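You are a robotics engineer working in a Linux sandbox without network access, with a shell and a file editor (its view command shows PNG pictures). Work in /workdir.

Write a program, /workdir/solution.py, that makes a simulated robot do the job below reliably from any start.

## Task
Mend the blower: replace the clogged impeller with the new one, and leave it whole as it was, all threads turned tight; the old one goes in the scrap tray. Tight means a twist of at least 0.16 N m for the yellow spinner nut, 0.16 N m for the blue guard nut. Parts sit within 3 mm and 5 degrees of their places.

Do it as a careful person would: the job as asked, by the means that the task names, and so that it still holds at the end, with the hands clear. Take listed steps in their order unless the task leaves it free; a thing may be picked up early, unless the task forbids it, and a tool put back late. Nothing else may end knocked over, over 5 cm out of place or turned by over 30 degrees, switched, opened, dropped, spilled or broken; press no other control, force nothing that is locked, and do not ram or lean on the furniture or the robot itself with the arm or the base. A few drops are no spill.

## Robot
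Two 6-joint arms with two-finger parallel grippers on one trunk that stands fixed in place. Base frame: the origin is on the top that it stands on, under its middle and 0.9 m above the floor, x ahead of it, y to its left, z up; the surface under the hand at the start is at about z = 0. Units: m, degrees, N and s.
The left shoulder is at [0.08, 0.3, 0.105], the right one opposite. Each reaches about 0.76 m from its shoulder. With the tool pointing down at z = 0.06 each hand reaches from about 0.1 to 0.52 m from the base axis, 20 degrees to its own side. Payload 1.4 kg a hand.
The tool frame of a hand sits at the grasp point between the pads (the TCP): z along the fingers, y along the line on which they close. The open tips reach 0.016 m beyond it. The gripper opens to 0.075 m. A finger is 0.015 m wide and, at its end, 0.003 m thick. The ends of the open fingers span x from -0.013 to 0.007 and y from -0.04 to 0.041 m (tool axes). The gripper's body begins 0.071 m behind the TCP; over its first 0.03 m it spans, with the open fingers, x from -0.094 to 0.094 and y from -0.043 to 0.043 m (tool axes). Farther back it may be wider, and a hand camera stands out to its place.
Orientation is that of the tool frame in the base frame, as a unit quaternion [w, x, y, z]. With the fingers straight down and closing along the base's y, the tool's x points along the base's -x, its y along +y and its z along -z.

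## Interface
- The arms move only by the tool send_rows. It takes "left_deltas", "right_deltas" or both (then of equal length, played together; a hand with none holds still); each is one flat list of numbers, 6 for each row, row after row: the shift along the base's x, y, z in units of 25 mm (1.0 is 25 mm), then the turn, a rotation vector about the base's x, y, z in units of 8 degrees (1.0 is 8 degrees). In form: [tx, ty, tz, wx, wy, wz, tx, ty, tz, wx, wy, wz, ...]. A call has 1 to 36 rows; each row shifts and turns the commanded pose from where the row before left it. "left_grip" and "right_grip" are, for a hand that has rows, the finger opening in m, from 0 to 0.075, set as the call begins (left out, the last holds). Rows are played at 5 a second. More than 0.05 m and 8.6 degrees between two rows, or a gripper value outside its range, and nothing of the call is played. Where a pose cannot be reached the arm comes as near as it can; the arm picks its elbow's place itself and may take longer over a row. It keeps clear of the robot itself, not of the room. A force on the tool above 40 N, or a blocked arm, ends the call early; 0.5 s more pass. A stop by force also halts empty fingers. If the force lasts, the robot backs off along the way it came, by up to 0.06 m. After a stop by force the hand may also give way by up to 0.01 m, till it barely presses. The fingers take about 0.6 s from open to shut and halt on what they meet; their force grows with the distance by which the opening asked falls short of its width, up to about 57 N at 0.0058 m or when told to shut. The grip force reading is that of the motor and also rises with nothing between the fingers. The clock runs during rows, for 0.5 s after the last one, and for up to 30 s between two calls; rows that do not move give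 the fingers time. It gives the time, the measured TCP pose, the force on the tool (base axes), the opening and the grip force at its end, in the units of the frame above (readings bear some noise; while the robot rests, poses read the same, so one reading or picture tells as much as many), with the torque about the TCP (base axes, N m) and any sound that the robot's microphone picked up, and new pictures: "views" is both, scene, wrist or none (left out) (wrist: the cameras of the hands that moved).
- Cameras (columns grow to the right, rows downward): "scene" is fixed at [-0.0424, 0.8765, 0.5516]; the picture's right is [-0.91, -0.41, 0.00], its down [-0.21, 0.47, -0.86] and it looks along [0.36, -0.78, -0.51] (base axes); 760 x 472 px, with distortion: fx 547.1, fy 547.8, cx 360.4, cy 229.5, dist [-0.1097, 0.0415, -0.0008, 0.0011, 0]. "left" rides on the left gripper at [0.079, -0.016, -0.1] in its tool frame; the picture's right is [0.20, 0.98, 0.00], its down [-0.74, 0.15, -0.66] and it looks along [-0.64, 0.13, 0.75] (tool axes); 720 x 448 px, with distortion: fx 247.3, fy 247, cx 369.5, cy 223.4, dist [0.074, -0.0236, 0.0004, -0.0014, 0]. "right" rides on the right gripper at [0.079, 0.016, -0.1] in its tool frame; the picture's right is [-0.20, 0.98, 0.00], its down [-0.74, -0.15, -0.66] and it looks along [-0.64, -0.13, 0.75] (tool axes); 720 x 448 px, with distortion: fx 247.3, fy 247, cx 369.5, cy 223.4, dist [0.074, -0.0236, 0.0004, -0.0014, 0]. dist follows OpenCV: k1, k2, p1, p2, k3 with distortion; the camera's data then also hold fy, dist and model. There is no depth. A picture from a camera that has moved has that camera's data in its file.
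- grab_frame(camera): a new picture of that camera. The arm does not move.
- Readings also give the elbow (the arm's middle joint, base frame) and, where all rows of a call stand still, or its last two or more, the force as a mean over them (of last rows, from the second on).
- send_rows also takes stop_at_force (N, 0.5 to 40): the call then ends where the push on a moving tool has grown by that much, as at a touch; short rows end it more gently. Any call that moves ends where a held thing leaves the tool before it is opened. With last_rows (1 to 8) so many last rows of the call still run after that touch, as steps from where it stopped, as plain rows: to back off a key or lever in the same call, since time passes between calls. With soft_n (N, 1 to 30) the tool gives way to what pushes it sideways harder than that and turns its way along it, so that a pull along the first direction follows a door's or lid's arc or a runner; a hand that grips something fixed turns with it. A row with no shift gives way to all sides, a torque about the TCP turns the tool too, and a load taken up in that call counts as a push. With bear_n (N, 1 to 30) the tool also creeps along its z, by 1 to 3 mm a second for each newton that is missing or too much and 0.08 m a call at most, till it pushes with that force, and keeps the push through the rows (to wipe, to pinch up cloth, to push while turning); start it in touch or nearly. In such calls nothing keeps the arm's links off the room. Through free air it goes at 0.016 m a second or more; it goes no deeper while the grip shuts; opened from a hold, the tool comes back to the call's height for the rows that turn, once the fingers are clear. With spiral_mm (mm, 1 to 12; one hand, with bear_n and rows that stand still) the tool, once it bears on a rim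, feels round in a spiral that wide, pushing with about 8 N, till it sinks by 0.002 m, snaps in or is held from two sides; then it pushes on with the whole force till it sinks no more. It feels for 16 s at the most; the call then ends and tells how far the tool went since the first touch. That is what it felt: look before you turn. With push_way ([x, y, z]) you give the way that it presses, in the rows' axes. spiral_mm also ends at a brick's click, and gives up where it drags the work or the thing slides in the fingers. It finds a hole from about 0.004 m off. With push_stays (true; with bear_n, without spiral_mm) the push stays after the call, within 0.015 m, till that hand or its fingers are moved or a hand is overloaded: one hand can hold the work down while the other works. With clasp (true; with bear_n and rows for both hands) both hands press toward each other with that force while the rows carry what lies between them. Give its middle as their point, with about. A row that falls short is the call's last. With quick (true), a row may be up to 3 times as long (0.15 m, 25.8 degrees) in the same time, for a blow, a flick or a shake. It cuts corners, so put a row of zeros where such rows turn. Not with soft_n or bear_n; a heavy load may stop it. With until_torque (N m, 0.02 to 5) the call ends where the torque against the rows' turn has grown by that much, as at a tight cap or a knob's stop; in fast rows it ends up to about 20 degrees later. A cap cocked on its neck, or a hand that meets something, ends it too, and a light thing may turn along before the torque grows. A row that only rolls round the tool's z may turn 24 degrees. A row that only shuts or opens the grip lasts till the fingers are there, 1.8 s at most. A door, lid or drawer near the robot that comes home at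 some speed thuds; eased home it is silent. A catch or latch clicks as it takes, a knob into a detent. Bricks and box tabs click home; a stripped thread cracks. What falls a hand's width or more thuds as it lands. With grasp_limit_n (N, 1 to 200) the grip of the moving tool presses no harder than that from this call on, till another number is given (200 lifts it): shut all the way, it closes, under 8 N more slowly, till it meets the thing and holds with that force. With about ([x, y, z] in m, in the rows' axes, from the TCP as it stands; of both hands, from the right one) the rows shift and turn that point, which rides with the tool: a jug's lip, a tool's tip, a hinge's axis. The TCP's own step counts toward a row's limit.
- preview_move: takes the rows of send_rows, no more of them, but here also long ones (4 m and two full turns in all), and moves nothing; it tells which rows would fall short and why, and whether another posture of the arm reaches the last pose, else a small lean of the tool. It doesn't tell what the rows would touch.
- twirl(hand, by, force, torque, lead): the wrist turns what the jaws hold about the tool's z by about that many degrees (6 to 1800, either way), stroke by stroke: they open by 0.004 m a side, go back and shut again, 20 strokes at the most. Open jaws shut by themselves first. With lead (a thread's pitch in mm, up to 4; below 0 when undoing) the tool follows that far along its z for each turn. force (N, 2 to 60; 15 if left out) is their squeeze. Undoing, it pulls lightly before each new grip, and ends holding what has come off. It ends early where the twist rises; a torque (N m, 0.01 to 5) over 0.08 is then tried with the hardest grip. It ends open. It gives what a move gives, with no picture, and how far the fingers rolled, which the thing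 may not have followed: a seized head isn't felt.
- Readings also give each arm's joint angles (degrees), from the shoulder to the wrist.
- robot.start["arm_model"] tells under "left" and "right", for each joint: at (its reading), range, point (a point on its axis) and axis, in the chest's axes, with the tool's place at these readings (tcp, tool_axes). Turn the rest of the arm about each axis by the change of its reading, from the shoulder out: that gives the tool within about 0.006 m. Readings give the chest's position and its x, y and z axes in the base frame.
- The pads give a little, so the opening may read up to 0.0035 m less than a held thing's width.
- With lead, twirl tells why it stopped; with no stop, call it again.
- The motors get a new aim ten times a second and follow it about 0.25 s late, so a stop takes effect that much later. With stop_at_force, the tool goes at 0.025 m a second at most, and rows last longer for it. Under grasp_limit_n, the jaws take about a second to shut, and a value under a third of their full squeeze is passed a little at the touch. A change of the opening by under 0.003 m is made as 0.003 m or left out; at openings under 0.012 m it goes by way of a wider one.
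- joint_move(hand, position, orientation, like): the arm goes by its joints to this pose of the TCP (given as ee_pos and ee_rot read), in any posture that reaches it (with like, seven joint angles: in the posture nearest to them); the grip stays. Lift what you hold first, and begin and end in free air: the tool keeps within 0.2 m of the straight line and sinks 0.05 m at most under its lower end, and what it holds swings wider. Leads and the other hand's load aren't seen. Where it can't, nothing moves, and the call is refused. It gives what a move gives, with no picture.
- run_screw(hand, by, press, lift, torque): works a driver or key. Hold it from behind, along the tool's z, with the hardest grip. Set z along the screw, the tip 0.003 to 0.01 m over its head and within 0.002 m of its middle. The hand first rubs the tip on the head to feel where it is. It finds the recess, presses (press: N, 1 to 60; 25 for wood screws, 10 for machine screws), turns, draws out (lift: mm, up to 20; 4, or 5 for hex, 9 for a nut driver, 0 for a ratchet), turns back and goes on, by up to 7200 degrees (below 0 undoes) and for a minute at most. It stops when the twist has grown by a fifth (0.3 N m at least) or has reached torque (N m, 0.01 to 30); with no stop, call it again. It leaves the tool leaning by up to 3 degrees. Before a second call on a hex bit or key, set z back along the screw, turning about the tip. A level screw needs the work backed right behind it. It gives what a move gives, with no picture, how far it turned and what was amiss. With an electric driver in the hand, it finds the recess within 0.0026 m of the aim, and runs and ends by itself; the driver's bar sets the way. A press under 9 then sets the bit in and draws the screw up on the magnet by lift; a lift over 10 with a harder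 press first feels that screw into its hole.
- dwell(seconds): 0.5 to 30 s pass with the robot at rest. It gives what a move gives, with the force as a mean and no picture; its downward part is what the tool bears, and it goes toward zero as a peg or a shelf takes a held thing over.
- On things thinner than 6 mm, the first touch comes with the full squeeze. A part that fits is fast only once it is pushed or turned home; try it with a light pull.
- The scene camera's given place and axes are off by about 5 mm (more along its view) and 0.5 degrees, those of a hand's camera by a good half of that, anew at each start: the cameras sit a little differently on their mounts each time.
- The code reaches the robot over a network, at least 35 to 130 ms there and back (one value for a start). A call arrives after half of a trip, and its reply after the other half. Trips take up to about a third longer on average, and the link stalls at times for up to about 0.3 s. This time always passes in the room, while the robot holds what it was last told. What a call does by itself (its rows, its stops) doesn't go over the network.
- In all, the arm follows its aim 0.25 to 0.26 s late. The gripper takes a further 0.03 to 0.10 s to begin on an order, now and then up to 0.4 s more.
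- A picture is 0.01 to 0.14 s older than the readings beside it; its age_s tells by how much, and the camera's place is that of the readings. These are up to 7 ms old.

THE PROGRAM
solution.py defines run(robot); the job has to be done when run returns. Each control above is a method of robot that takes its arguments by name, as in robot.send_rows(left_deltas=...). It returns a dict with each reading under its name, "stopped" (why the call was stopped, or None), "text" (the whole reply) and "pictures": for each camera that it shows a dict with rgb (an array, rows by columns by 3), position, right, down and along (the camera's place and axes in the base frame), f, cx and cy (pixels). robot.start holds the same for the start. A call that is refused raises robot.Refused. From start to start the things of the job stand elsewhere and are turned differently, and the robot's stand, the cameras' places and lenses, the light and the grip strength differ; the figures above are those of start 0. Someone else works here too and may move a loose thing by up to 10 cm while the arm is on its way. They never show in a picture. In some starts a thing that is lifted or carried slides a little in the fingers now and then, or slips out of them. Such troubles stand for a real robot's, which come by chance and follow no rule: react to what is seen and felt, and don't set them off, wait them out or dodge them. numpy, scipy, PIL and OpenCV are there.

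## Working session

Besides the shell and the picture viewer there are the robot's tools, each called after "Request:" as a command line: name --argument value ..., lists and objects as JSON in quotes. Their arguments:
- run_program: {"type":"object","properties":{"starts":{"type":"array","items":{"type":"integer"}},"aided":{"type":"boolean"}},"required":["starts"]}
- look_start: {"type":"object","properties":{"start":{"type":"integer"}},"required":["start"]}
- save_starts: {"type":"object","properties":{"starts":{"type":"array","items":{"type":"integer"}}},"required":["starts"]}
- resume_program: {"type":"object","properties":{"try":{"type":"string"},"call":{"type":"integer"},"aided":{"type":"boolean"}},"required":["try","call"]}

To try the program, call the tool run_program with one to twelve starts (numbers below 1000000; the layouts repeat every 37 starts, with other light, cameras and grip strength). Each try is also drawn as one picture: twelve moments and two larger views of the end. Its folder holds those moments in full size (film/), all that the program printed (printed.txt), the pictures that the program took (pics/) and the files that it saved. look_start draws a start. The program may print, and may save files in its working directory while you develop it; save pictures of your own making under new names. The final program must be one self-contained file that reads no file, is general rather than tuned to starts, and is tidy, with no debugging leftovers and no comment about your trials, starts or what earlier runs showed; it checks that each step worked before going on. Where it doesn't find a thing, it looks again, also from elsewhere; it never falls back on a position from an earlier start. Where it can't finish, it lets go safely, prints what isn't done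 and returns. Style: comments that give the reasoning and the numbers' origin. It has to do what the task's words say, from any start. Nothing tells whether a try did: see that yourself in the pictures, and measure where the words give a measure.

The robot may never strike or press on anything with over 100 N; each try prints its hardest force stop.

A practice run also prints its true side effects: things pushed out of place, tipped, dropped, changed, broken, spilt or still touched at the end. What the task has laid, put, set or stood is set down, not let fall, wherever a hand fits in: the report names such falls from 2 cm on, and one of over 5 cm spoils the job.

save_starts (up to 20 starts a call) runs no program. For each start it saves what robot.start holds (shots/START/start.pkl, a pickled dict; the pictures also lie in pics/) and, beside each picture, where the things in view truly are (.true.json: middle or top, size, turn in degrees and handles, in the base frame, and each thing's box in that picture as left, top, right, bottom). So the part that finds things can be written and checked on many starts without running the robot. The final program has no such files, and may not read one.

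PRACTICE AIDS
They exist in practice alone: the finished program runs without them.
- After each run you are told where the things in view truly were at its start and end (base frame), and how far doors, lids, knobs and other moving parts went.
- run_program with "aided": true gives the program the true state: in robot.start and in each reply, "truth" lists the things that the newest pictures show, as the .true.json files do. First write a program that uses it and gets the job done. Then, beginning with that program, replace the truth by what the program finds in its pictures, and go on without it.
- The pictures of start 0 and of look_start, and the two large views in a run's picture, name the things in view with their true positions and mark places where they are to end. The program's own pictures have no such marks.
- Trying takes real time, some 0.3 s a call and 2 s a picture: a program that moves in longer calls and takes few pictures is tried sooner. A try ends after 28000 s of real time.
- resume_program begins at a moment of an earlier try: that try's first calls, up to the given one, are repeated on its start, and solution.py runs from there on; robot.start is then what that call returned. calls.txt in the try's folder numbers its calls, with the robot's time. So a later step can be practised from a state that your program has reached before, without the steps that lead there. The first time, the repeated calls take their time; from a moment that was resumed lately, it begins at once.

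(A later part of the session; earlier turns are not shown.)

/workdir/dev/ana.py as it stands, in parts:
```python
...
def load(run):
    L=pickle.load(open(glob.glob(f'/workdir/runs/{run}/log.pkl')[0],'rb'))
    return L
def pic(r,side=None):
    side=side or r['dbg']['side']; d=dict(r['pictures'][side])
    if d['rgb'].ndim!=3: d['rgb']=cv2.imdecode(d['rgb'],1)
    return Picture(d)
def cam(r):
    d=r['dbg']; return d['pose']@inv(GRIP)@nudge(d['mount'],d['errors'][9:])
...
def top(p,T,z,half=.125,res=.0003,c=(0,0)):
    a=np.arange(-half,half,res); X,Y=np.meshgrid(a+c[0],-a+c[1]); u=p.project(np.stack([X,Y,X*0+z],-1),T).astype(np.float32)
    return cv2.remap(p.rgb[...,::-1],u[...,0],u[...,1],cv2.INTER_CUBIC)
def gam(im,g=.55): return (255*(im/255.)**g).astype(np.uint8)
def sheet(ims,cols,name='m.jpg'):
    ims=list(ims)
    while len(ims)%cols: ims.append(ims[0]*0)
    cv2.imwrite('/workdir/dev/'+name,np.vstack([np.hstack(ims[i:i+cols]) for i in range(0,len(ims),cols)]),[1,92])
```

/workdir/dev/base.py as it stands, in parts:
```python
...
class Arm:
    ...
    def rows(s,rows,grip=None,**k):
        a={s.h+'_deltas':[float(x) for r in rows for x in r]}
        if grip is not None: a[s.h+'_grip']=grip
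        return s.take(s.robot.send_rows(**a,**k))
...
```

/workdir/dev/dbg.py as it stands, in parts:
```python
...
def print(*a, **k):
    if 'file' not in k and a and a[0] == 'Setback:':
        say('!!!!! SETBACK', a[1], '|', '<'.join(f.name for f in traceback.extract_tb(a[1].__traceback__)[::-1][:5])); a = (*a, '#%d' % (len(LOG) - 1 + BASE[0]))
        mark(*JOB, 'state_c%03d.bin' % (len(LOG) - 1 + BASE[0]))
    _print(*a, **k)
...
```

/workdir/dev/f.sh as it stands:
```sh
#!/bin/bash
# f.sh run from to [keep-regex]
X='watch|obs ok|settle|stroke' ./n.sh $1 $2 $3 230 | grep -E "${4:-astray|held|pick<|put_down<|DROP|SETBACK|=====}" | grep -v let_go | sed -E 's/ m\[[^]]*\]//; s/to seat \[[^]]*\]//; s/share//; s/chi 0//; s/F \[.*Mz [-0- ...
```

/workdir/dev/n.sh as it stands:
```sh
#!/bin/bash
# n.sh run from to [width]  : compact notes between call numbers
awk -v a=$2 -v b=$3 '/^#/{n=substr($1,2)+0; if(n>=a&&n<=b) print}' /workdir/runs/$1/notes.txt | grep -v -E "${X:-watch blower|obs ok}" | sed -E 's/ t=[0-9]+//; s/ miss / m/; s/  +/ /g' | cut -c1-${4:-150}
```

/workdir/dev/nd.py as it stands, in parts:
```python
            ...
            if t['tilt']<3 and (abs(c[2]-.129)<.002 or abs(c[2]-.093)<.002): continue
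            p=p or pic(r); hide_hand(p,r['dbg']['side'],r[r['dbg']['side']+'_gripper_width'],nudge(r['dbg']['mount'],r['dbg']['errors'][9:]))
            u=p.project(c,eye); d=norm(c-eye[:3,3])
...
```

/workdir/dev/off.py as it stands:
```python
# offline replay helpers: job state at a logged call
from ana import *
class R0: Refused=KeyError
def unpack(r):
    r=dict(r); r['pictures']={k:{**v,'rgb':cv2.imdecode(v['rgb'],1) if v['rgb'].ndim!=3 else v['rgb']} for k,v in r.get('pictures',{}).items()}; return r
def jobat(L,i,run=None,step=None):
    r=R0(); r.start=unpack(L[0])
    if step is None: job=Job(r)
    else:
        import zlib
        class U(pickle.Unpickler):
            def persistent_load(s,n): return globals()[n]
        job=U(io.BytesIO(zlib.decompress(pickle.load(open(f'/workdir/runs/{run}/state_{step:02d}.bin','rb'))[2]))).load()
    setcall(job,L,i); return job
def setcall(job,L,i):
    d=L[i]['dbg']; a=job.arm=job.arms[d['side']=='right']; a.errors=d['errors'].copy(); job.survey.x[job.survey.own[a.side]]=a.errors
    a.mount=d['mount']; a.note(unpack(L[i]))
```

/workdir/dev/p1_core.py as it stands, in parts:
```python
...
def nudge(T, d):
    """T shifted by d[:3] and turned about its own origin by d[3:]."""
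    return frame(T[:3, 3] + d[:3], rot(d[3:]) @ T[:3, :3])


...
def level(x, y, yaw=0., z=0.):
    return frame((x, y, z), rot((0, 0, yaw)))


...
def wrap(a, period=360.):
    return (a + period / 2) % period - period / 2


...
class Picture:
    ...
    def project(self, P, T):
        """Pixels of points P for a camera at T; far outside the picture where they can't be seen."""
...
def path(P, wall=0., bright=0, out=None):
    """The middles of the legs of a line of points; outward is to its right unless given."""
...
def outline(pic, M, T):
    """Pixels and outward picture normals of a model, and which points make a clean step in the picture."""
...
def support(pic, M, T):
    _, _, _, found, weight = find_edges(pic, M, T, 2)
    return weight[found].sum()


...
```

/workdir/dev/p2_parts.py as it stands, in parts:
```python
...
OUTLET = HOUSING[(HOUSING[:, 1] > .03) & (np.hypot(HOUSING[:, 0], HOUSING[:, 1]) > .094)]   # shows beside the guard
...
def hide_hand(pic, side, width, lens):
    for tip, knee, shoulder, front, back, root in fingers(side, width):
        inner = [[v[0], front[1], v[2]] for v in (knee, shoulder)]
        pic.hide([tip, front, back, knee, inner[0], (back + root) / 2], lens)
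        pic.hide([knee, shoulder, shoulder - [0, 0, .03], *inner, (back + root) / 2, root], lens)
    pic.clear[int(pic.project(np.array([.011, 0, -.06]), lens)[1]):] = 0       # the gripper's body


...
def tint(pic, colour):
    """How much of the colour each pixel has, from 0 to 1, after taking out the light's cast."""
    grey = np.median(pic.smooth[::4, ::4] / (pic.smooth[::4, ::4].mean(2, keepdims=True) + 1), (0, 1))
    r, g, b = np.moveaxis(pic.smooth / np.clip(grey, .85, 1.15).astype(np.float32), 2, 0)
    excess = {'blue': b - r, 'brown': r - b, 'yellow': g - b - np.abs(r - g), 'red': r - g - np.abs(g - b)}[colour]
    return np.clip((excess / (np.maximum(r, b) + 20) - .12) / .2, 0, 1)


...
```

```bash
cd /workdir/dev; W=170 ./f.sh 022_start20 55 235 | cut -c1-150; echo; W=170 ./f.sh 022_start21 92 160 | cut -c1-150; W=170 ./f.sh 022_start21 270 306 'astray|DROP|SETB|search' | cut -c1-120 | head -20
```

```text
#57 held  0.96 n 27  [-0.6 0.3 0.5 0.1 0.2 -0.1]  tilt 0.7 e [1.6 4.6 0.2] yaw 43/-162 tilt 1
#61 DROP blue nut from [331.9 8.2 200.4] [([0.222, 0.116, 0.008], 0), ([0.354, -0.219, 0.129], 0)]
#61 !!!!! SETBACK practice drop blue nut | send<swing<travel<free_spot<park
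#64 astray blue nut None 
#65 astray blue nut [223.7 120.7 0.0 0.0 0.0] e [1.7 4.7 0.0] yaw 8/-44 tilt 0
#67 astray blue nut [222.5 122.7 0.0 0.0 0.0] e [0.5 6.7 0.0] yaw 16/-44 tilt 0
#70 astray blue nut [224.2 121.9 0.0 0.0 0.0] e [2.2 5.9 0.0] yaw 12/-44 tilt 0
#71 astray blue nut [224.2 122.3 0.0 0.0 0.0] e [2.2 6.3 0.0] yaw 18/-44 tilt 0
#74 pick<retrieve r [224.5 121.9 12.8] y29 l5  w23.2 
#75 held  0.78 n 21  [0.4 0.2 -0.2 0.1 -0.1 -0.0]  tilt 0.3 e [1.1 6.1 0.2] yaw 18/-40 tilt 1
#78 held  0.70 n 19  [0.5 -0.0 -0.3 -0.0 -0.7 0.0]  tilt 1.0 e [1.8 4.0 -1.7] yaw 7/-51 tilt 3
#79 put_down<park r [288.6 54.1 24.1] y17 l4  w23.0 
#90 ===== 3 take off the second guard nut
#123 held  0.73 n 22  [-1.1 0.4 0.7 0.2 0.5 -0.1]  tilt 0.6 e [0.4 1.2 -1.1] yaw 16/12 tilt 0
#126 held  0.70 n 21  [-0.1 -0.1 0.2 -0.0 0.2 0.0]  tilt 0.4 e [-5.8 -3.9 2.6] yaw -86/-90 tilt 1
#127 put_down<park r [80.0 -593.3 26.1] y-86 l5  w24.6 
#137 ===== 4 take off the guard
#143 pick<take r [355.6 -117.9 132.2] y31 l10  w26.7 
#146 held  0.74 n 170  [-1.3 0.6 0.0 0.0 -0.4 -0.0]  tilt 0.6 e [0.9 3.2 -0.1] yaw -90/-90 tilt 0
#149 held  0.67 n 154  [-2.8 0.5 0.5 -1.5 -10.1 -0.3]  tilt 10.8 e [-0.2 8.3 1.9] yaw -49/-48 tilt 10
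#150 put_down<park r [147.1 -8.9 38.1] y72 l1  w27.5 
#151 !!!!! SETBACK the guard did not come to rest where it should | put_down<park<take_guard<attempt
#155 held  0.82 n 186  [-4.6 -0.2 -1.2 -0.4 -17.3 1.0]  tilt 17.3 e [-6.6 -0.6 5.2] yaw 158/160 tilt 17
#156 put_down<park r [-0.8 -678.8 28.3] y-78 l12  w26.7 
#167 ===== 5 take off the spinner nut
#202 held  0.82 n 23  [-0.4 0.2 0.7 0.1 0.1 -0.0]  tilt 0.4 e [1.2 2.2 -0.5] yaw 32/-80 tilt 0
#205 DROP yellow nut from [355.9 -117.3 200.9] [([0.345, -0.094, 0.06], 180)]
#205 !!!!! SETBACK practice drop yellow nut | send<line<travel<free_spot<park
#208 astray yellow nut None 
#209 astray yellow nut None 
#210 astray yellow nut None 
#211 astray yellow nut None 
#212 astray yellow nut None 
#213 astray yellow nut None 
#214 astray yellow nut None 
#215 astray yellow nut None 
#216 astray yellow nut None 
#217 astray yellow nut None 
#218 astray yellow nut None 
#219 astray yellow nut None 
#221 astray yellow nut None 
#222 astray yellow nut None 
#224 astray yellow nut None 
#225 astray yellow nut None 
#226 astray yellow nut None 
#227 astray yellow nut None 
#228 astray yellow nut None 
#229 astray yellow nut None 
#231 astray yellow nut None 
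#232 astray yellow nut None 
#233 !!!!! SETBACK the yellow nut is nowhere to be seen | search<retrieve<attempt

#94 DROP blue nut from [355.5 -168.5 200.1] [([0.182, -0.02, 0.008], 0), ([0.37, -0.144, 0.129], 179)]
#94 !!!!! SETBACK practice drop blue nut | send<swing<travel<free_spot<park
#97 astray blue nut [371.1 -140.1 136.0 180.0 2.0] e [1.1 3.9 -1.0] yaw 2/-98 tilt 179
#98 astray blue nut [370.8 -140.4 136.0 180.0 4.0] e [0.8 3.6 -1.0] yaw 4/-98 tilt 179
#99 astray blue nut [371.2 -140.5 136.0 180.0 4.0] e [1.2 3.5 -1.0] yaw 4/-98 tilt 179
#100 astray blue nut [370.6 -140.1 136.0 180.0 12.0] e [0.6 3.9 -1.0] yaw 12/-98 tilt 179
#103 pick<retrieve r [370.8 -139.9 132.5] y87 l38  w24.6 
#105 held  0.48 n 27  [-1.2 0.1 0.5 0.1 0.3 -0.1]  tilt 179.8 e [0.7 3.7 -1.2] yaw 12/-99 tilt 179
#109 put_down<roll r [-63.2 -486.2 24.7] y-104 l32  w24.6 
#120 astray blue nut [-61.6 -501.8 13.0 90.0 80.0] e [-3.2 -14.9 1.0] yaw 80/-15 tilt 90
#123 astray blue nut [-67.3 -516.1 13.0 90.0 68.0] e [-7.3 -29.7 1.0] yaw 68/-15 tilt 90
#124 astray blue nut [-69.0 -512.3 13.0 90.0 68.0] e [-9.0 -25.9 1.0] yaw 68/-15 tilt 90
#125 astray blue nut None 
#126 astray blue nut [-61.5 -504.5 13.0 90.0 78.0] e [-2.8 -17.7 1.0] yaw 78/-15 tilt 90
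#127 astray blue nut [-68.2 -514.8 13.0 90.0 70.0] e [-8.5 -28.3 1.0] yaw 70/-15 tilt 90
#128 astray blue nut [-68.3 -512.7 13.0 90.0 68.0] e [-8.3 -26.3 1.0] yaw 68/-15 tilt 90
#129 astray blue nut None 
#130 astray blue nut [-61.2 -504.3 13.0 90.0 76.0] e [-2.2 -17.6 1.0] yaw 76/-15 tilt 90
#131 astray blue nut [-68.9 -515.1 13.0 90.0 68.0] e [-8.9 -28.7 1.0] yaw 68/-15 tilt 90
#131 !!!!! SETBACK the blue nut could not be approached | approach<pick<retrieve<attempt
#135 astray blue nut [-61.4 -499.9 13.0 90.0 78.0] e [-2.8 -13.1 1.0] yaw 78/-15 tilt 90
#138 astray blue nut [-61.6 -508.5 13.0 90.0 82.0] e [-3.5 -21.5 1.0] yaw 82/-15 tilt 90
#139 astray blue nut [-61.7 -510.3 13.0 90.0 80.0] e [-3.4 -23.5 1.0] yaw 80/-15 tilt 90
#140 !!!!! SETBACK the fingers met something on the way to the blue nut | approach<pick<retrieve<attempt
#144 astray blue nut [-61.7 -500.1 13.0 90.0 78.0] e [-3.0 -13.3 1.0] yaw 78/-15 tilt 90
#145 astray blue nut [-60.1 -502.3 13.0 90.0 78.0] e [-1.4 -15.5 1.0] yaw 78/-15 tilt 90
#146 astray blue nut [-60.1 -502.9 13.0 90.0 82.0] e [-2.0 -16.0 1.0] yaw 82/-15 tilt 90
#151 pick<retrieve r [-60.2 -488.4 14.1] y-98 l2  w23.1 
#152 held  0.81 n 22  [3.6 -0.1 -0.1 -0.0 0.9 -0.0]  tilt 91.2 e [-1.7 -14.0 5.5] yaw 83/-13 tilt 88
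#154 put_down<roll r [-64.0 -483.9 19.6] y-103 l32  w23.1 
#275 DROP clogged impeller from [344.3 102.8 200.9] [([0.339, 0.119, 0.03], 180)]
#275 !!!!! SETBACK practice drop clogged impeller | send<swing<travel<scrap_old<attempt
#278 travel<search r [301.3 45.9 199.2] y55 l21  w42.3 P 
#278 astray clogged impeller None 
#279 travel<search r [301.9 42.5 199.2] y134 l17  w42.3 P 
#279 astray clogged impeller None 
#280 travel<search r [301.4 44.3 199.9] y-24 l15  w42.3 P 
#280 astray clogged impeller None 
#281 travel<search r [320.2 -129.3 199.8] y33 l13  w42.3 P 
#281 astray clogged impeller None 
#282 travel<search r [320.3 -129.3 200.4] y113 l12  w42.3 P 
#282 astray clogged impeller None 
#283 travel<search r [320.2 -127.8 200.2] y-46 l13  w42.3 P 
#283 astray clogged impeller None 
#284 travel<search r [323.2 -205.1 199.2] y89 l12  w42.3 P 
#284 astray clogged impeller None 
#285 travel<search r [337.4 -349.4 199.8] y-89 l13  w42.3 P 
#285 astray clogged impeller None 
#286 travel<search r [181.2 -554.4 199.6] y-144 l13  w42.3 P 
#286 astray clogged impeller None 
```

```bash
cd /workdir/dev; cat > t.py <<'E'
from off import *
ims=[]
for run,idx in (('022_start20',(205,208,211,212)),('022_start31',(142,144,145,147)),('022_start21',(124,125,139,278))):
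    L=load(run)
    for i in idx:
        p=pic(L[i]); im=cv2.resize(p.rgb[...,::-1],None,fx=.66,fy=.66,interpolation=cv2.INTER_AREA); cv2.putText(im,f'{run[-2:]} {i}',(5,20),0,.6,(0,0,255),2); ims.append(im)
sheet(ims,4)
E
python3 t.py
```

```text
Traceback (most recent call last):
  File "/workdir/dev/t.py", line 6, in <module>
    p=pic(L[i]); im=cv2.resize(p.rgb[...,::-1],None,fx=.66,fy=.66,interpolation=cv2.INTER_AREA); cv2.putText(im,f'{run[-2:]} {i}',(5,20),0,.6,(0,0,255),2); ims.append(im)
  File "/workdir/dev/ana.py", line 9, in pic
    side=side or r['dbg']['side']; d=dict(r['pictures'][side])
                                          ~~~~~~~~~~~~~^^^^^^
KeyError: 'left'
```

View /workdir/dev/m.jpg

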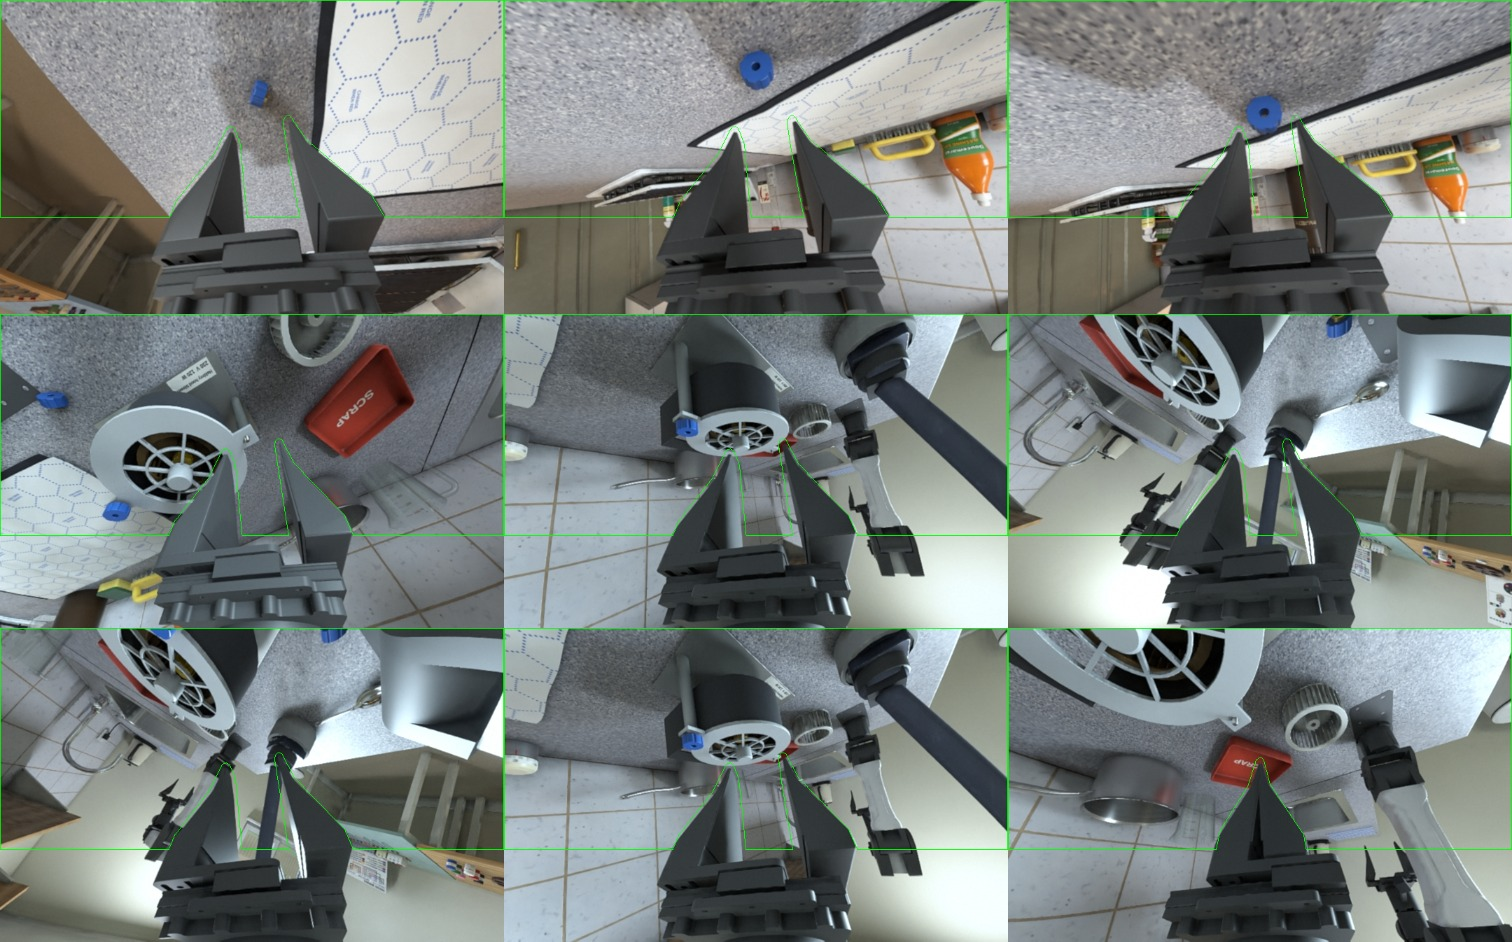

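```bash
cd /workdir/dev; cat > sh.py <<'E'
# sh.py run:i,j,k run:i ...  -> m.jpg
from off import *
ims=[]
for a in sys.argv[1:]:
    run,idx=a.split(':'); L=load(run)
    for i in map(int,idx.split(',')):
        while not L[i]['pictures'] or L[i]['dbg']['side'] not in L[i]['pictures']: i+=1
        p=pic(L[i]); im=cv2.resize(p.rgb[...,::-1],None,fx=.66,fy=.66,interpolation=cv2.INTER_AREA)[:230]; cv2.putText(im,f'{run[-2:]} {i}',(5,20),0,.6,(0,0,255),2); ims.append(im)
sheet(ims,3)
E
python3 sh.py 022_start20:205,208,211,212,213,209 022_start31:142,145,147 022_start21:124,125,278
```

```text
(no output)
```

View /workdir/dev/m.jpg

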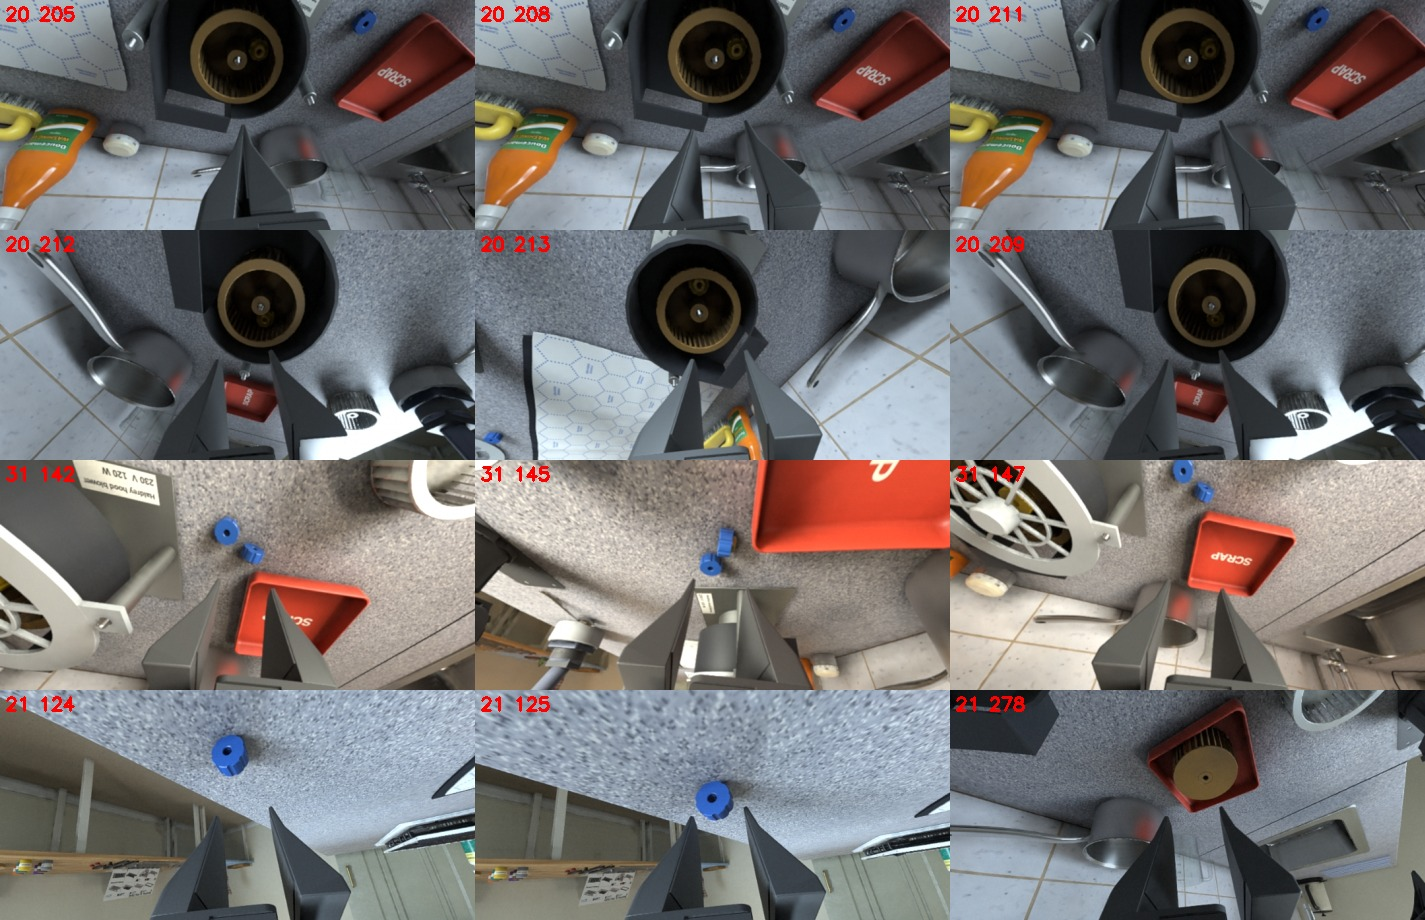

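```bash
cd /workdir/runs; grep -l -E "left the fingers|left the tool|leaves the|held thing" */notes.txt */printed.txt 2>/dev/null | head -20; for f in $(grep -l -E "left the fingers" */notes.txt); do echo $f; grep -B4 -m1 "left the fingers" $f | grep -v -E "obs ok|watch" | sed -E 's/ miss \[[^]]*\]//' | cut -c1-200; done | head -60
```

```text
009_start4/notes.txt
012_start23/notes.txt
016_start13/notes.txt
016_start18/notes.txt
018_start14/notes.txt
018_start25/notes.txt
009_start4/printed.txt
012_start23/printed.txt
018_start14/printed.txt
018_start25/printed.txt
009_start4/notes.txt
  File "solution.py", line 554, in line
    return self.send(self.steps(lambda s: self.solve(nudge(T0, d * s), -3., self.aim), step, turn), **options)
           ~~~~~~~~~^^^^^^^^^^^^^^^^^^^^^^^^^^^^^^^^^^^^^^^^^^^^^^^^^^^^^^^^^^^^^^^^^^^^^^^^^^^^^^^^^^^^^^^^^^
  File "solution.py", line 523, in send
    raise Setback(f'the {lost.name} left the fingers')
012_start23/notes.txt
#227 t=482 pick<take r [210.2 148.4 30.2] y72 l20 F [0.3 0.8 1.5] Mz -0.04 w22.4  
#228 t=483 lift<pick r [209.2 146.9 53.0] y72 l20 F [-1.2 -2.6 -1.6] Mz -0.02 w22.4 P 
#228 t=483      held share 0.94 n 49 chi 0 [-1.6 0.2 0.2 0.1 -0.5 -0.0] to seat [-173.2 273.8 -25.1 0.0 -0.4 172.8] tilt 0.2 est-truth [3.2 5.7 0.9] yaw 72/-142 tilt 0
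#229 t=486 travel<line_up r [208.8 148.9 200.1] y72 l25 F [0.3 -0.5 -0.3] Mz 0.02 w0.0  heard: thud | stopped in row 6 (right hand): the held thing left the tool; the commanded pose is now the measure
#229 t=486 !!!!! SETBACK the new impeller left the fingers | send<line<travel<line_up<slide_on
018_start14/notes.txt
#97 t=203 pick<retrieve l [320.4 288.9 13.4] y-2 l5 F [0.9 -0.2 0.2] Mz 0.00 w23.4  
#98 t=204 lift<pick l [320.0 288.6 38.0] y-2 l5 F [-1.2 -0.5 -1.1] Mz 0.02 w23.4 P 
#98 t=204      held share 0.79 n 23 chi 0 [-1.9 -0.5 2.8 -0.2 0.7 0.1] to seat [181.7 133.9 -98.5 0.4 0.5 33.7] tilt 0.7 est-truth [-2.7 -0.0 -3.0] yaw 12/-112 tilt 0
#99 t=206 travel<free_spot l [319.8 288.0 183.8] y-2 l12 F [-1.7 -0.2 -1.7] Mz 0.00 w0.0  stopped in row 6 (left hand): the held thing left the tool; the commanded pose is now the measured one
#99 t=206 !!!!! SETBACK the blue nut left the fingers | send<send<line<travel<free_spot
018_start25/notes.txt
#217 t=438 lift<pick l [240.2 107.9 98.6] y-47 l20 F [0.1 0.1 -2.1] Mz 0.02 w23.0  
#218 t=440 lift<pick l [240.2 108.2 107.8] y-47 l20 F [0.1 -0.7 -2.3] Mz 0.03 w23.0  
#219 t=441 lift<pick l [240.0 108.7 117.7] y-47 l20 F [0.2 0.2 -2.2] Mz 0.02 w23.0  
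#220 t=442 lift<pick l [240.0 108.9 128.0] y-47 l20 F [0.2 0.1 -1.6] Mz 0.01 w0.0  stopped in row 3 (left hand): the held thing left the tool; the commanded pose is now the measured one
#220 t=442 !!!!! SETBACK the clogged impeller left the fingers | send<send<line<lift<pick
```

```bash
cd /workdir/dev; grep -h "left the tool" ../runs/*/notes.txt | sed -E 's/ miss \[[^]]*\]//' | cut -c1-120; python3 - <<'E'
from off import *
for run in ['009_start4','012_start23','016_start13','016_start18','018_start14','018_start25']:
    L=load(run)
    for i,r in enumerate(L):
        if 'left the tool' in r.get('text',''):
            d=r['dbg']; s=d['side']; rows=np.reshape(r['call'][1][s+'_deltas'],(-1,6))
            print(run,i,L[i-1]['dbg']['load'],'from z %.0f'%(L[i-1]['dbg']['pose'][2,3]*1e3),'rows z',np.round(np.cumsum(rows[:,2])*25),[l for l in r['text'].split('\n') if 'left the tool' in l][0][:20], 'dt %.1f'%(r['clock']-L[i-1]['clock']))
            nm=L[i-1]['dbg']['load']
            for k in range(i,min(i+12,len(L))):
                t=[(t['centre'],t.get('tilt')) for t in L[k].get('truth',[]) if nm and nm.split()[0] in t['name'] and 'centre' in t and nm.split()[-1] in t['name']]
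                if t: print('   ',k,t, 'hand',d['pose'][:3,3]*1e3); break
E
```

```text
#296 t=522 travel<line_up r [125.4 57.1 177.1] y79 l15 F [0.3 1.8 -0.2] Mz 0.01 w0.0  heard: thud | stopped in row 5 (ri
#229 t=486 travel<line_up r [208.8 148.9 200.1] y72 l25 F [0.3 -0.5 -0.3] Mz 0.02 w0.0  heard: thud | stopped in row 6 (
#56 t=154 stroke<unscrew l [251.8 209.1 138.6] y-1 l8 F [0.8 -0.5 0.2] Mz -0.08 w0.0 P stopped in row 8 (left hand): the
#61 t=154 stroke<unscrew l [249.7 294.0 140.0] y53 l17 F [0.9 2.3 0.3] Mz -0.05 w0.0 P stopped in row 9 (left hand): the
#99 t=206 travel<free_spot l [319.8 288.0 183.8] y-2 l12 F [-1.7 -0.2 -1.7] Mz 0.00 w0.0  stopped in row 6 (left hand): 
#220 t=442 lift<pick l [240.0 108.9 128.0] y-47 l20 F [0.2 0.1 -1.6] Mz 0.01 w0.0  stopped in row 3 (left hand): the hel
009_start4 296 yellow nut from z 35 rows z [ 16.  43.  81. 119. 147. 162.] stopped in row 5 (ri dt 1.6
    296 [([0.148, 0.175, 0.008], 180)] hand [125.38  57.06 177.08]
012_start23 229 new impeller from z 53 rows z [ 14.  39.  73. 107. 132. 146.] stopped in row 6 (ri dt 2.3
    229 [([0.227, 0.122, 0.026], 0)] hand [208.77 148.87 200.11]
016_start13 56 None from z 138 rows z [ 0.  0. -0.  0.  0.  0.  1.  1.  1.  2.  2.] stopped in row 8 (le dt 2.3
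016_start18 61 None from z 139 rows z [ 0.  0.  0. -0. -0. -0.  0.  0.  1.] stopped in row 9 (le dt 2.4
018_start14 99 blue nut from z 38 rows z [ 16.  43.  81. 119. 146. 161.] stopped in row 6 (le dt 1.8
    99 [([0.491, 0.257, 0.013], 162), ([0.316, 0.08, 0.129], 0)] hand [319.76 287.97 183.82]
018_start25 220 clogged impeller from z 118 rows z [ 5. 10. 10.] stopped in row 3 (le dt 1.5
    220 [([0.238, 0.11, 0.075], 0)] hand [239.97 108.94 128.  ]
```

```bash
cd /workdir/dev; ./n.sh 022_start20 146 166 170; python3 sh.py 022_start20:148,149,154,155,166,166
```

```text
#146 lift<pick r [356.4 -116.8 153.8] y31 l10 m[1.0 1.1 0.8 -0.0 -0.3 -0.2] F [-1.2 -0.9 -1.6] Mz -0.02 w26.7 P 
#146 held share 0.74 n 170 chi 0 [-1.3 0.6 0.0 0.0 -0.4 -0.0] to seat [1.7 2.1 21.9 0.2 -0.6 0.1] tilt 0.6 est-truth [0.9 3.2 -0.1] yaw -90/-90 tilt 0
#147 travel<free_spot r [358.6 -116.9 199.5] y31 l15 m[2.2 -0.1 -0.5 -0.1 0.3 -0.2] F [1.9 1.5 -1.4] Mz 0.01 w26.7 
#148 travel<free_spot r [150.8 -8.5 199.7] y72 l14 m[-2.4 1.6 -0.3 -0.4 0.2 -0.1] F [0.8 2.0 0.3] Mz 0.01 w26.7 P 
#149 travel<park r [149.0 -5.7 58.0] y72 l10 m[-4.2 4.4 2.1 0.8 0.7 -0.2] F [0.0 -0.9 5.1] Mz -0.02 w26.7 P 
#149 held share 0.67 n 154 chi 0 [-2.8 0.5 0.5 -1.5 -10.1 -0.3] to seat [-206.4 116.4 -73.9 10.0 -4.8 41.0] tilt 10.8 est-truth [-0.2 8.3 1.9] yaw -49/-48 tilt 10
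#150 put_down<park r [147.1 -8.9 38.1] y72 l1 m[-6.1 1.2 11.7 0.8 1.9 0.5] F [3.9 -1.4 32.4] Mz 0.02 w27.5 
#151 lower<put_down r [147.2 -9.4 37.8] y72 l1 m[-6.0 0.7 13.4 0.6 1.9 0.5] F [1.4 1.2 35.2] Mz 0.20 w27.5 
#151 !!!!! SETBACK the guard did not come to rest where it should | put_down<park<take_guard<attempt
#152 back_off<<module> r [148.4 -9.2 198.8] y72 l14 m[1.1 0.2 -1.2 -0.4 0.0 -0.2] F [-0.7 -1.0 -1.7] Mz 0.01 w27.0 
#153 travel<free_spot r [45.1 -681.0 199.9] y-74 l17 m[45.9 2.2 -0.1 0.4 -0.5 6.0] F [0.8 -3.4 1.2] Mz -0.03 w27.0 
#154 travel<free_spot r [-0.1 -682.1 200.0] y-80 l17 m[0.7 1.1 0.0 0.2 -0.1 -0.3] F [0.8 1.6 -1.9] Mz -0.03 w27.0 P 
#155 travel<park r [-0.4 -682.7 57.0] y-79 l2 m[0.4 0.4 0.6 0.0 -0.0 -0.2] F [-0.5 2.6 -1.4] Mz 0.02 w27.0 P 
#155 held share 0.82 n 186 chi 0 [-4.6 -0.2 -1.2 -0.4 -17.3 1.0] to seat [-354.3 -570.2 -74.3 -7.8 -18.8 -109.5] tilt 17.3 est-truth [-6.6 -0.6 5.2] yaw 158/160 tilt 17
#156 put_down<park r [-0.8 -678.8 28.3] y-78 l12 m[-0.3 4.5 2.0 0.7 -0.1 -0.0] F [-0.5 4.3 0.2] Mz -0.01 w26.7 
#157 lower<put_down r [-0.9 -677.5 26.0] y-78 l12 m[-0.4 5.8 1.7 0.9 -0.1 0.1] F [0.3 -2.8 1.6] Mz 0.02 w26.7 
#158 lower<put_down r [-0.8 -678.1 25.1] y-78 l12 m[-0.5 7.2 2.9 1.7 -0.2 0.1] F [0.1 3.3 0.2] Mz 0.04 w26.7 
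#159 lower<put_down r [-0.5 -678.0 23.4] y-78 l12 m[-0.3 7.3 3.1 1.4 -0.1 0.2] F [-1.4 -3.7 4.2] Mz -0.02 w26.7 
#160 lower<put_down r [-0.2 -677.2 22.3] y-78 l12 m[-0.1 8.1 4.0 1.8 -0.1 0.2] F [-1.3 -5.4 6.1] Mz -0.08 w26.7 
#161 lower<put_down r [-0.0 -677.0 21.7] y-78 l12 m[0.3 8.3 5.4 1.9 -0.2 0.3] F [-1.6 -3.8 8.0] Mz -0.12 w26.7 
#162 let_go<put_down r [0.4 -680.8 23.5] y-78 l11 m[0.7 4.5 1.9 1.2 -0.3 0.1] F [-0.4 3.6 0.1] Mz 0.08 w26.7 
#163 let_go<put_down r [0.1 -682.9 21.5] y-78 l11 m[0.3 2.4 -0.1 0.3 -0.1 0.1] F [-0.2 -0.8 0.2] Mz 0.01 w41.8 
#164 let_go<put_down r [0.2 -684.0 40.4] y-78 l10 m[0.5 1.3 -1.2 -0.0 -0.1 -0.0] F [-0.9 1.7 -0.8] Mz -0.02 w41.8 
#165 let_go<put_down r [0.7 -684.2 82.2] y-79 l6 m[1.0 1.1 0.6 0.3 -0.3 -0.1] F [-0.2 3.2 -0.1] Mz 0.03 w41.8 P 
#165 watch guard True est-truth [-7.6 1.0 5.8] yaw 158/158 tilt 0
#166 travel<take_guard r [2.6 -683.0 199.6] y-82 l20 m[1.7 0.6 -0.4 0.0 -0.2 0.0] F [0.3 0.2 0.0] Mz 0.00 w41.8 
```

View /workdir/dev/m.jpg

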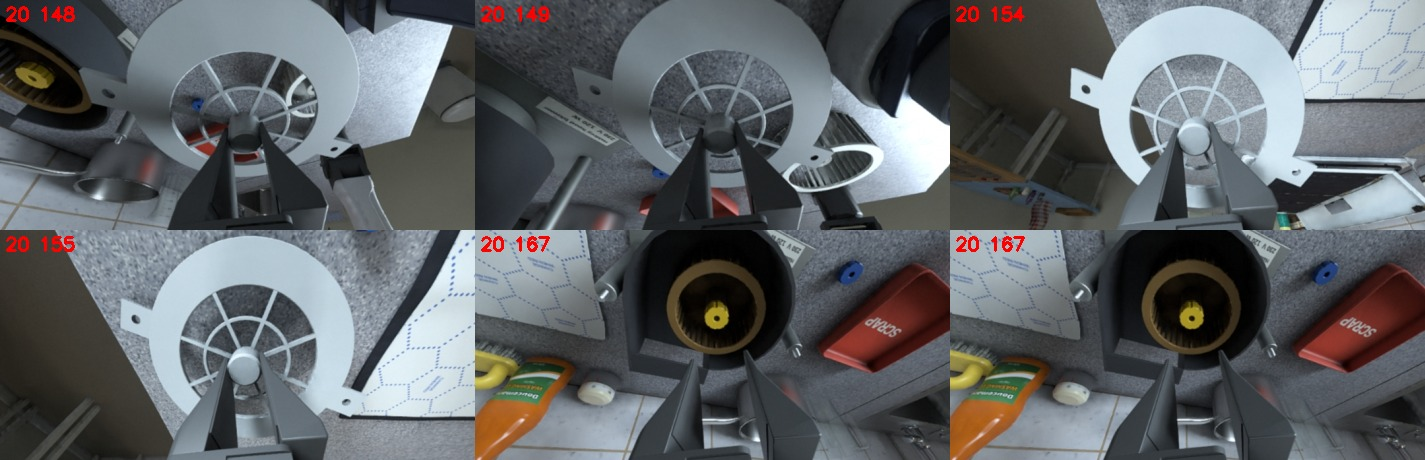

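```bash
cd /workdir/dev; cat > t.py <<'E'
from off import *
import json
for run in sorted(glob.glob('/workdir/runs/0{13,14,18,22}_start*'.replace('{13,14,18,22}','[12][23486]'))):
    run=os.path.basename(run)
    try: L=load(run)
    except Exception: continue
    tb=[t for r in L[:3] for t in r.get('truth',[]) if 'spare' in t['name']]
    if not tb or 'dbg' not in L[5]: continue
    out=[]
    for i,r in enumerate(L[:24]):
        for M,T,x,slot in r.get('fits',[])[-1:]:
            if T is None or slot[0]!=30: continue
            p=pic(r); d=r['dbg']; hide_hand(p,d['side'],r[d['side']+'_gripper_width'],nudge(d['mount'],d['errors'][9:]))
            if abs(wrap(x[32]-tb[0]['yaw']))>90: T=level(0,0,180)@T; fl='*'
            else: fl=''
            out.append((support(p,OUTLET,T),support(p,OUTLET,level(0,0,180)@T),outline(p,OUTLET,T)[2].sum(),outline(p,OUTLET,level(0,0,180)@T)[2].sum()))
    if out: o=np.array(out); print(run,fl,len(o),'true %.0f/%d false %.0f/%d'%tuple(o.sum(0)[[0,2,1,3]]))
E
python3 t.py; cat > t2.py <<'E'
from off import *
L=load('022_start20'); ims=[]
for i in (208,212,213):
    p=pic(L[i]); T=cam(L[i]); c=np.array([.3555,-.118])
    v=top(p,T,.064,.06,.0004,c); ims.append(gam(v,.5))
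    s=Picture(unpack(L[i])['pictures']['right']); 
    for col in ('yellow',):
        s.rgb=np.uint8(np.dstack([tint(p,col)]*3)*255); ims.append(top(s,T,.064,.06,.0004,c))
    r,g,b=np.moveaxis(p.smooth,2,0); s.rgb=np.uint8(np.dstack([np.clip((g-b)*5,0,255)]*3)); ims.append(top(s,T,.064,.06,.0004,c))
    u=p.project(np.array([[.345+.0015,-.094+.003+.009,.064],[.3555+.028,-.118,.052],[.3555+.047,-.118,.1]]),T).astype(int); print([p.smooth[y,x] for x,y in u])
sheet(ims,3)
E
python3 t2.py
```

```text
012_start0  10 true 243/269 false 15/148
012_start23  8 true 156/191 false 11/83
012_start34  7 true 109/129 false 19/128
012_start4  8 true 134/153 false 14/129
013_start0  2 true 6/35 false 2/23
014_start10  8 true 136/170 false 11/123
014_start12  8 true 202/228 false 20/106
014_start7  9 true 226/260 false 21/122
014_start8 * 8 true 121/130 false 17/108
016_start13  10 true 222/247 false 14/100
016_start15  7 true 147/172 false 13/142
016_start17  7 true 116/127 false 10/91
016_start18  10 true 223/239 false 15/147
018_start11  7 true 130/160 false 8/103
018_start14  8 true 93/103 false 12/140
018_start19  5 true 112/123 false 9/104
018_start25  9 true 203/225 false 28/131
022_start20  8 true 118/155 false 8/95
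022_start21  9 true 171/192 false 9/96
022_start27  9 true 172/197 false 11/129
022_start31  9 true 158/176 false 16/162
[array([27.28, 21.05,  4.53], dtype=float32), array([45.76, 36.05, 21.95], dtype=float32), array([88.32, 72.09, 43.14], dtype=float32)]
[array([25.25, 17.68,  1.56], dtype=float32), array([22.07, 16.5 ,  8.47], dtype=float32), array([86.9 , 72.77, 47.55], dtype=float32)]
[array([58.85, 47.85, 28.75], dtype=float32), array([22.42, 15.85,  5.73], dtype=float32), array([98.02, 81.37, 50.84], dtype=float32)]
```

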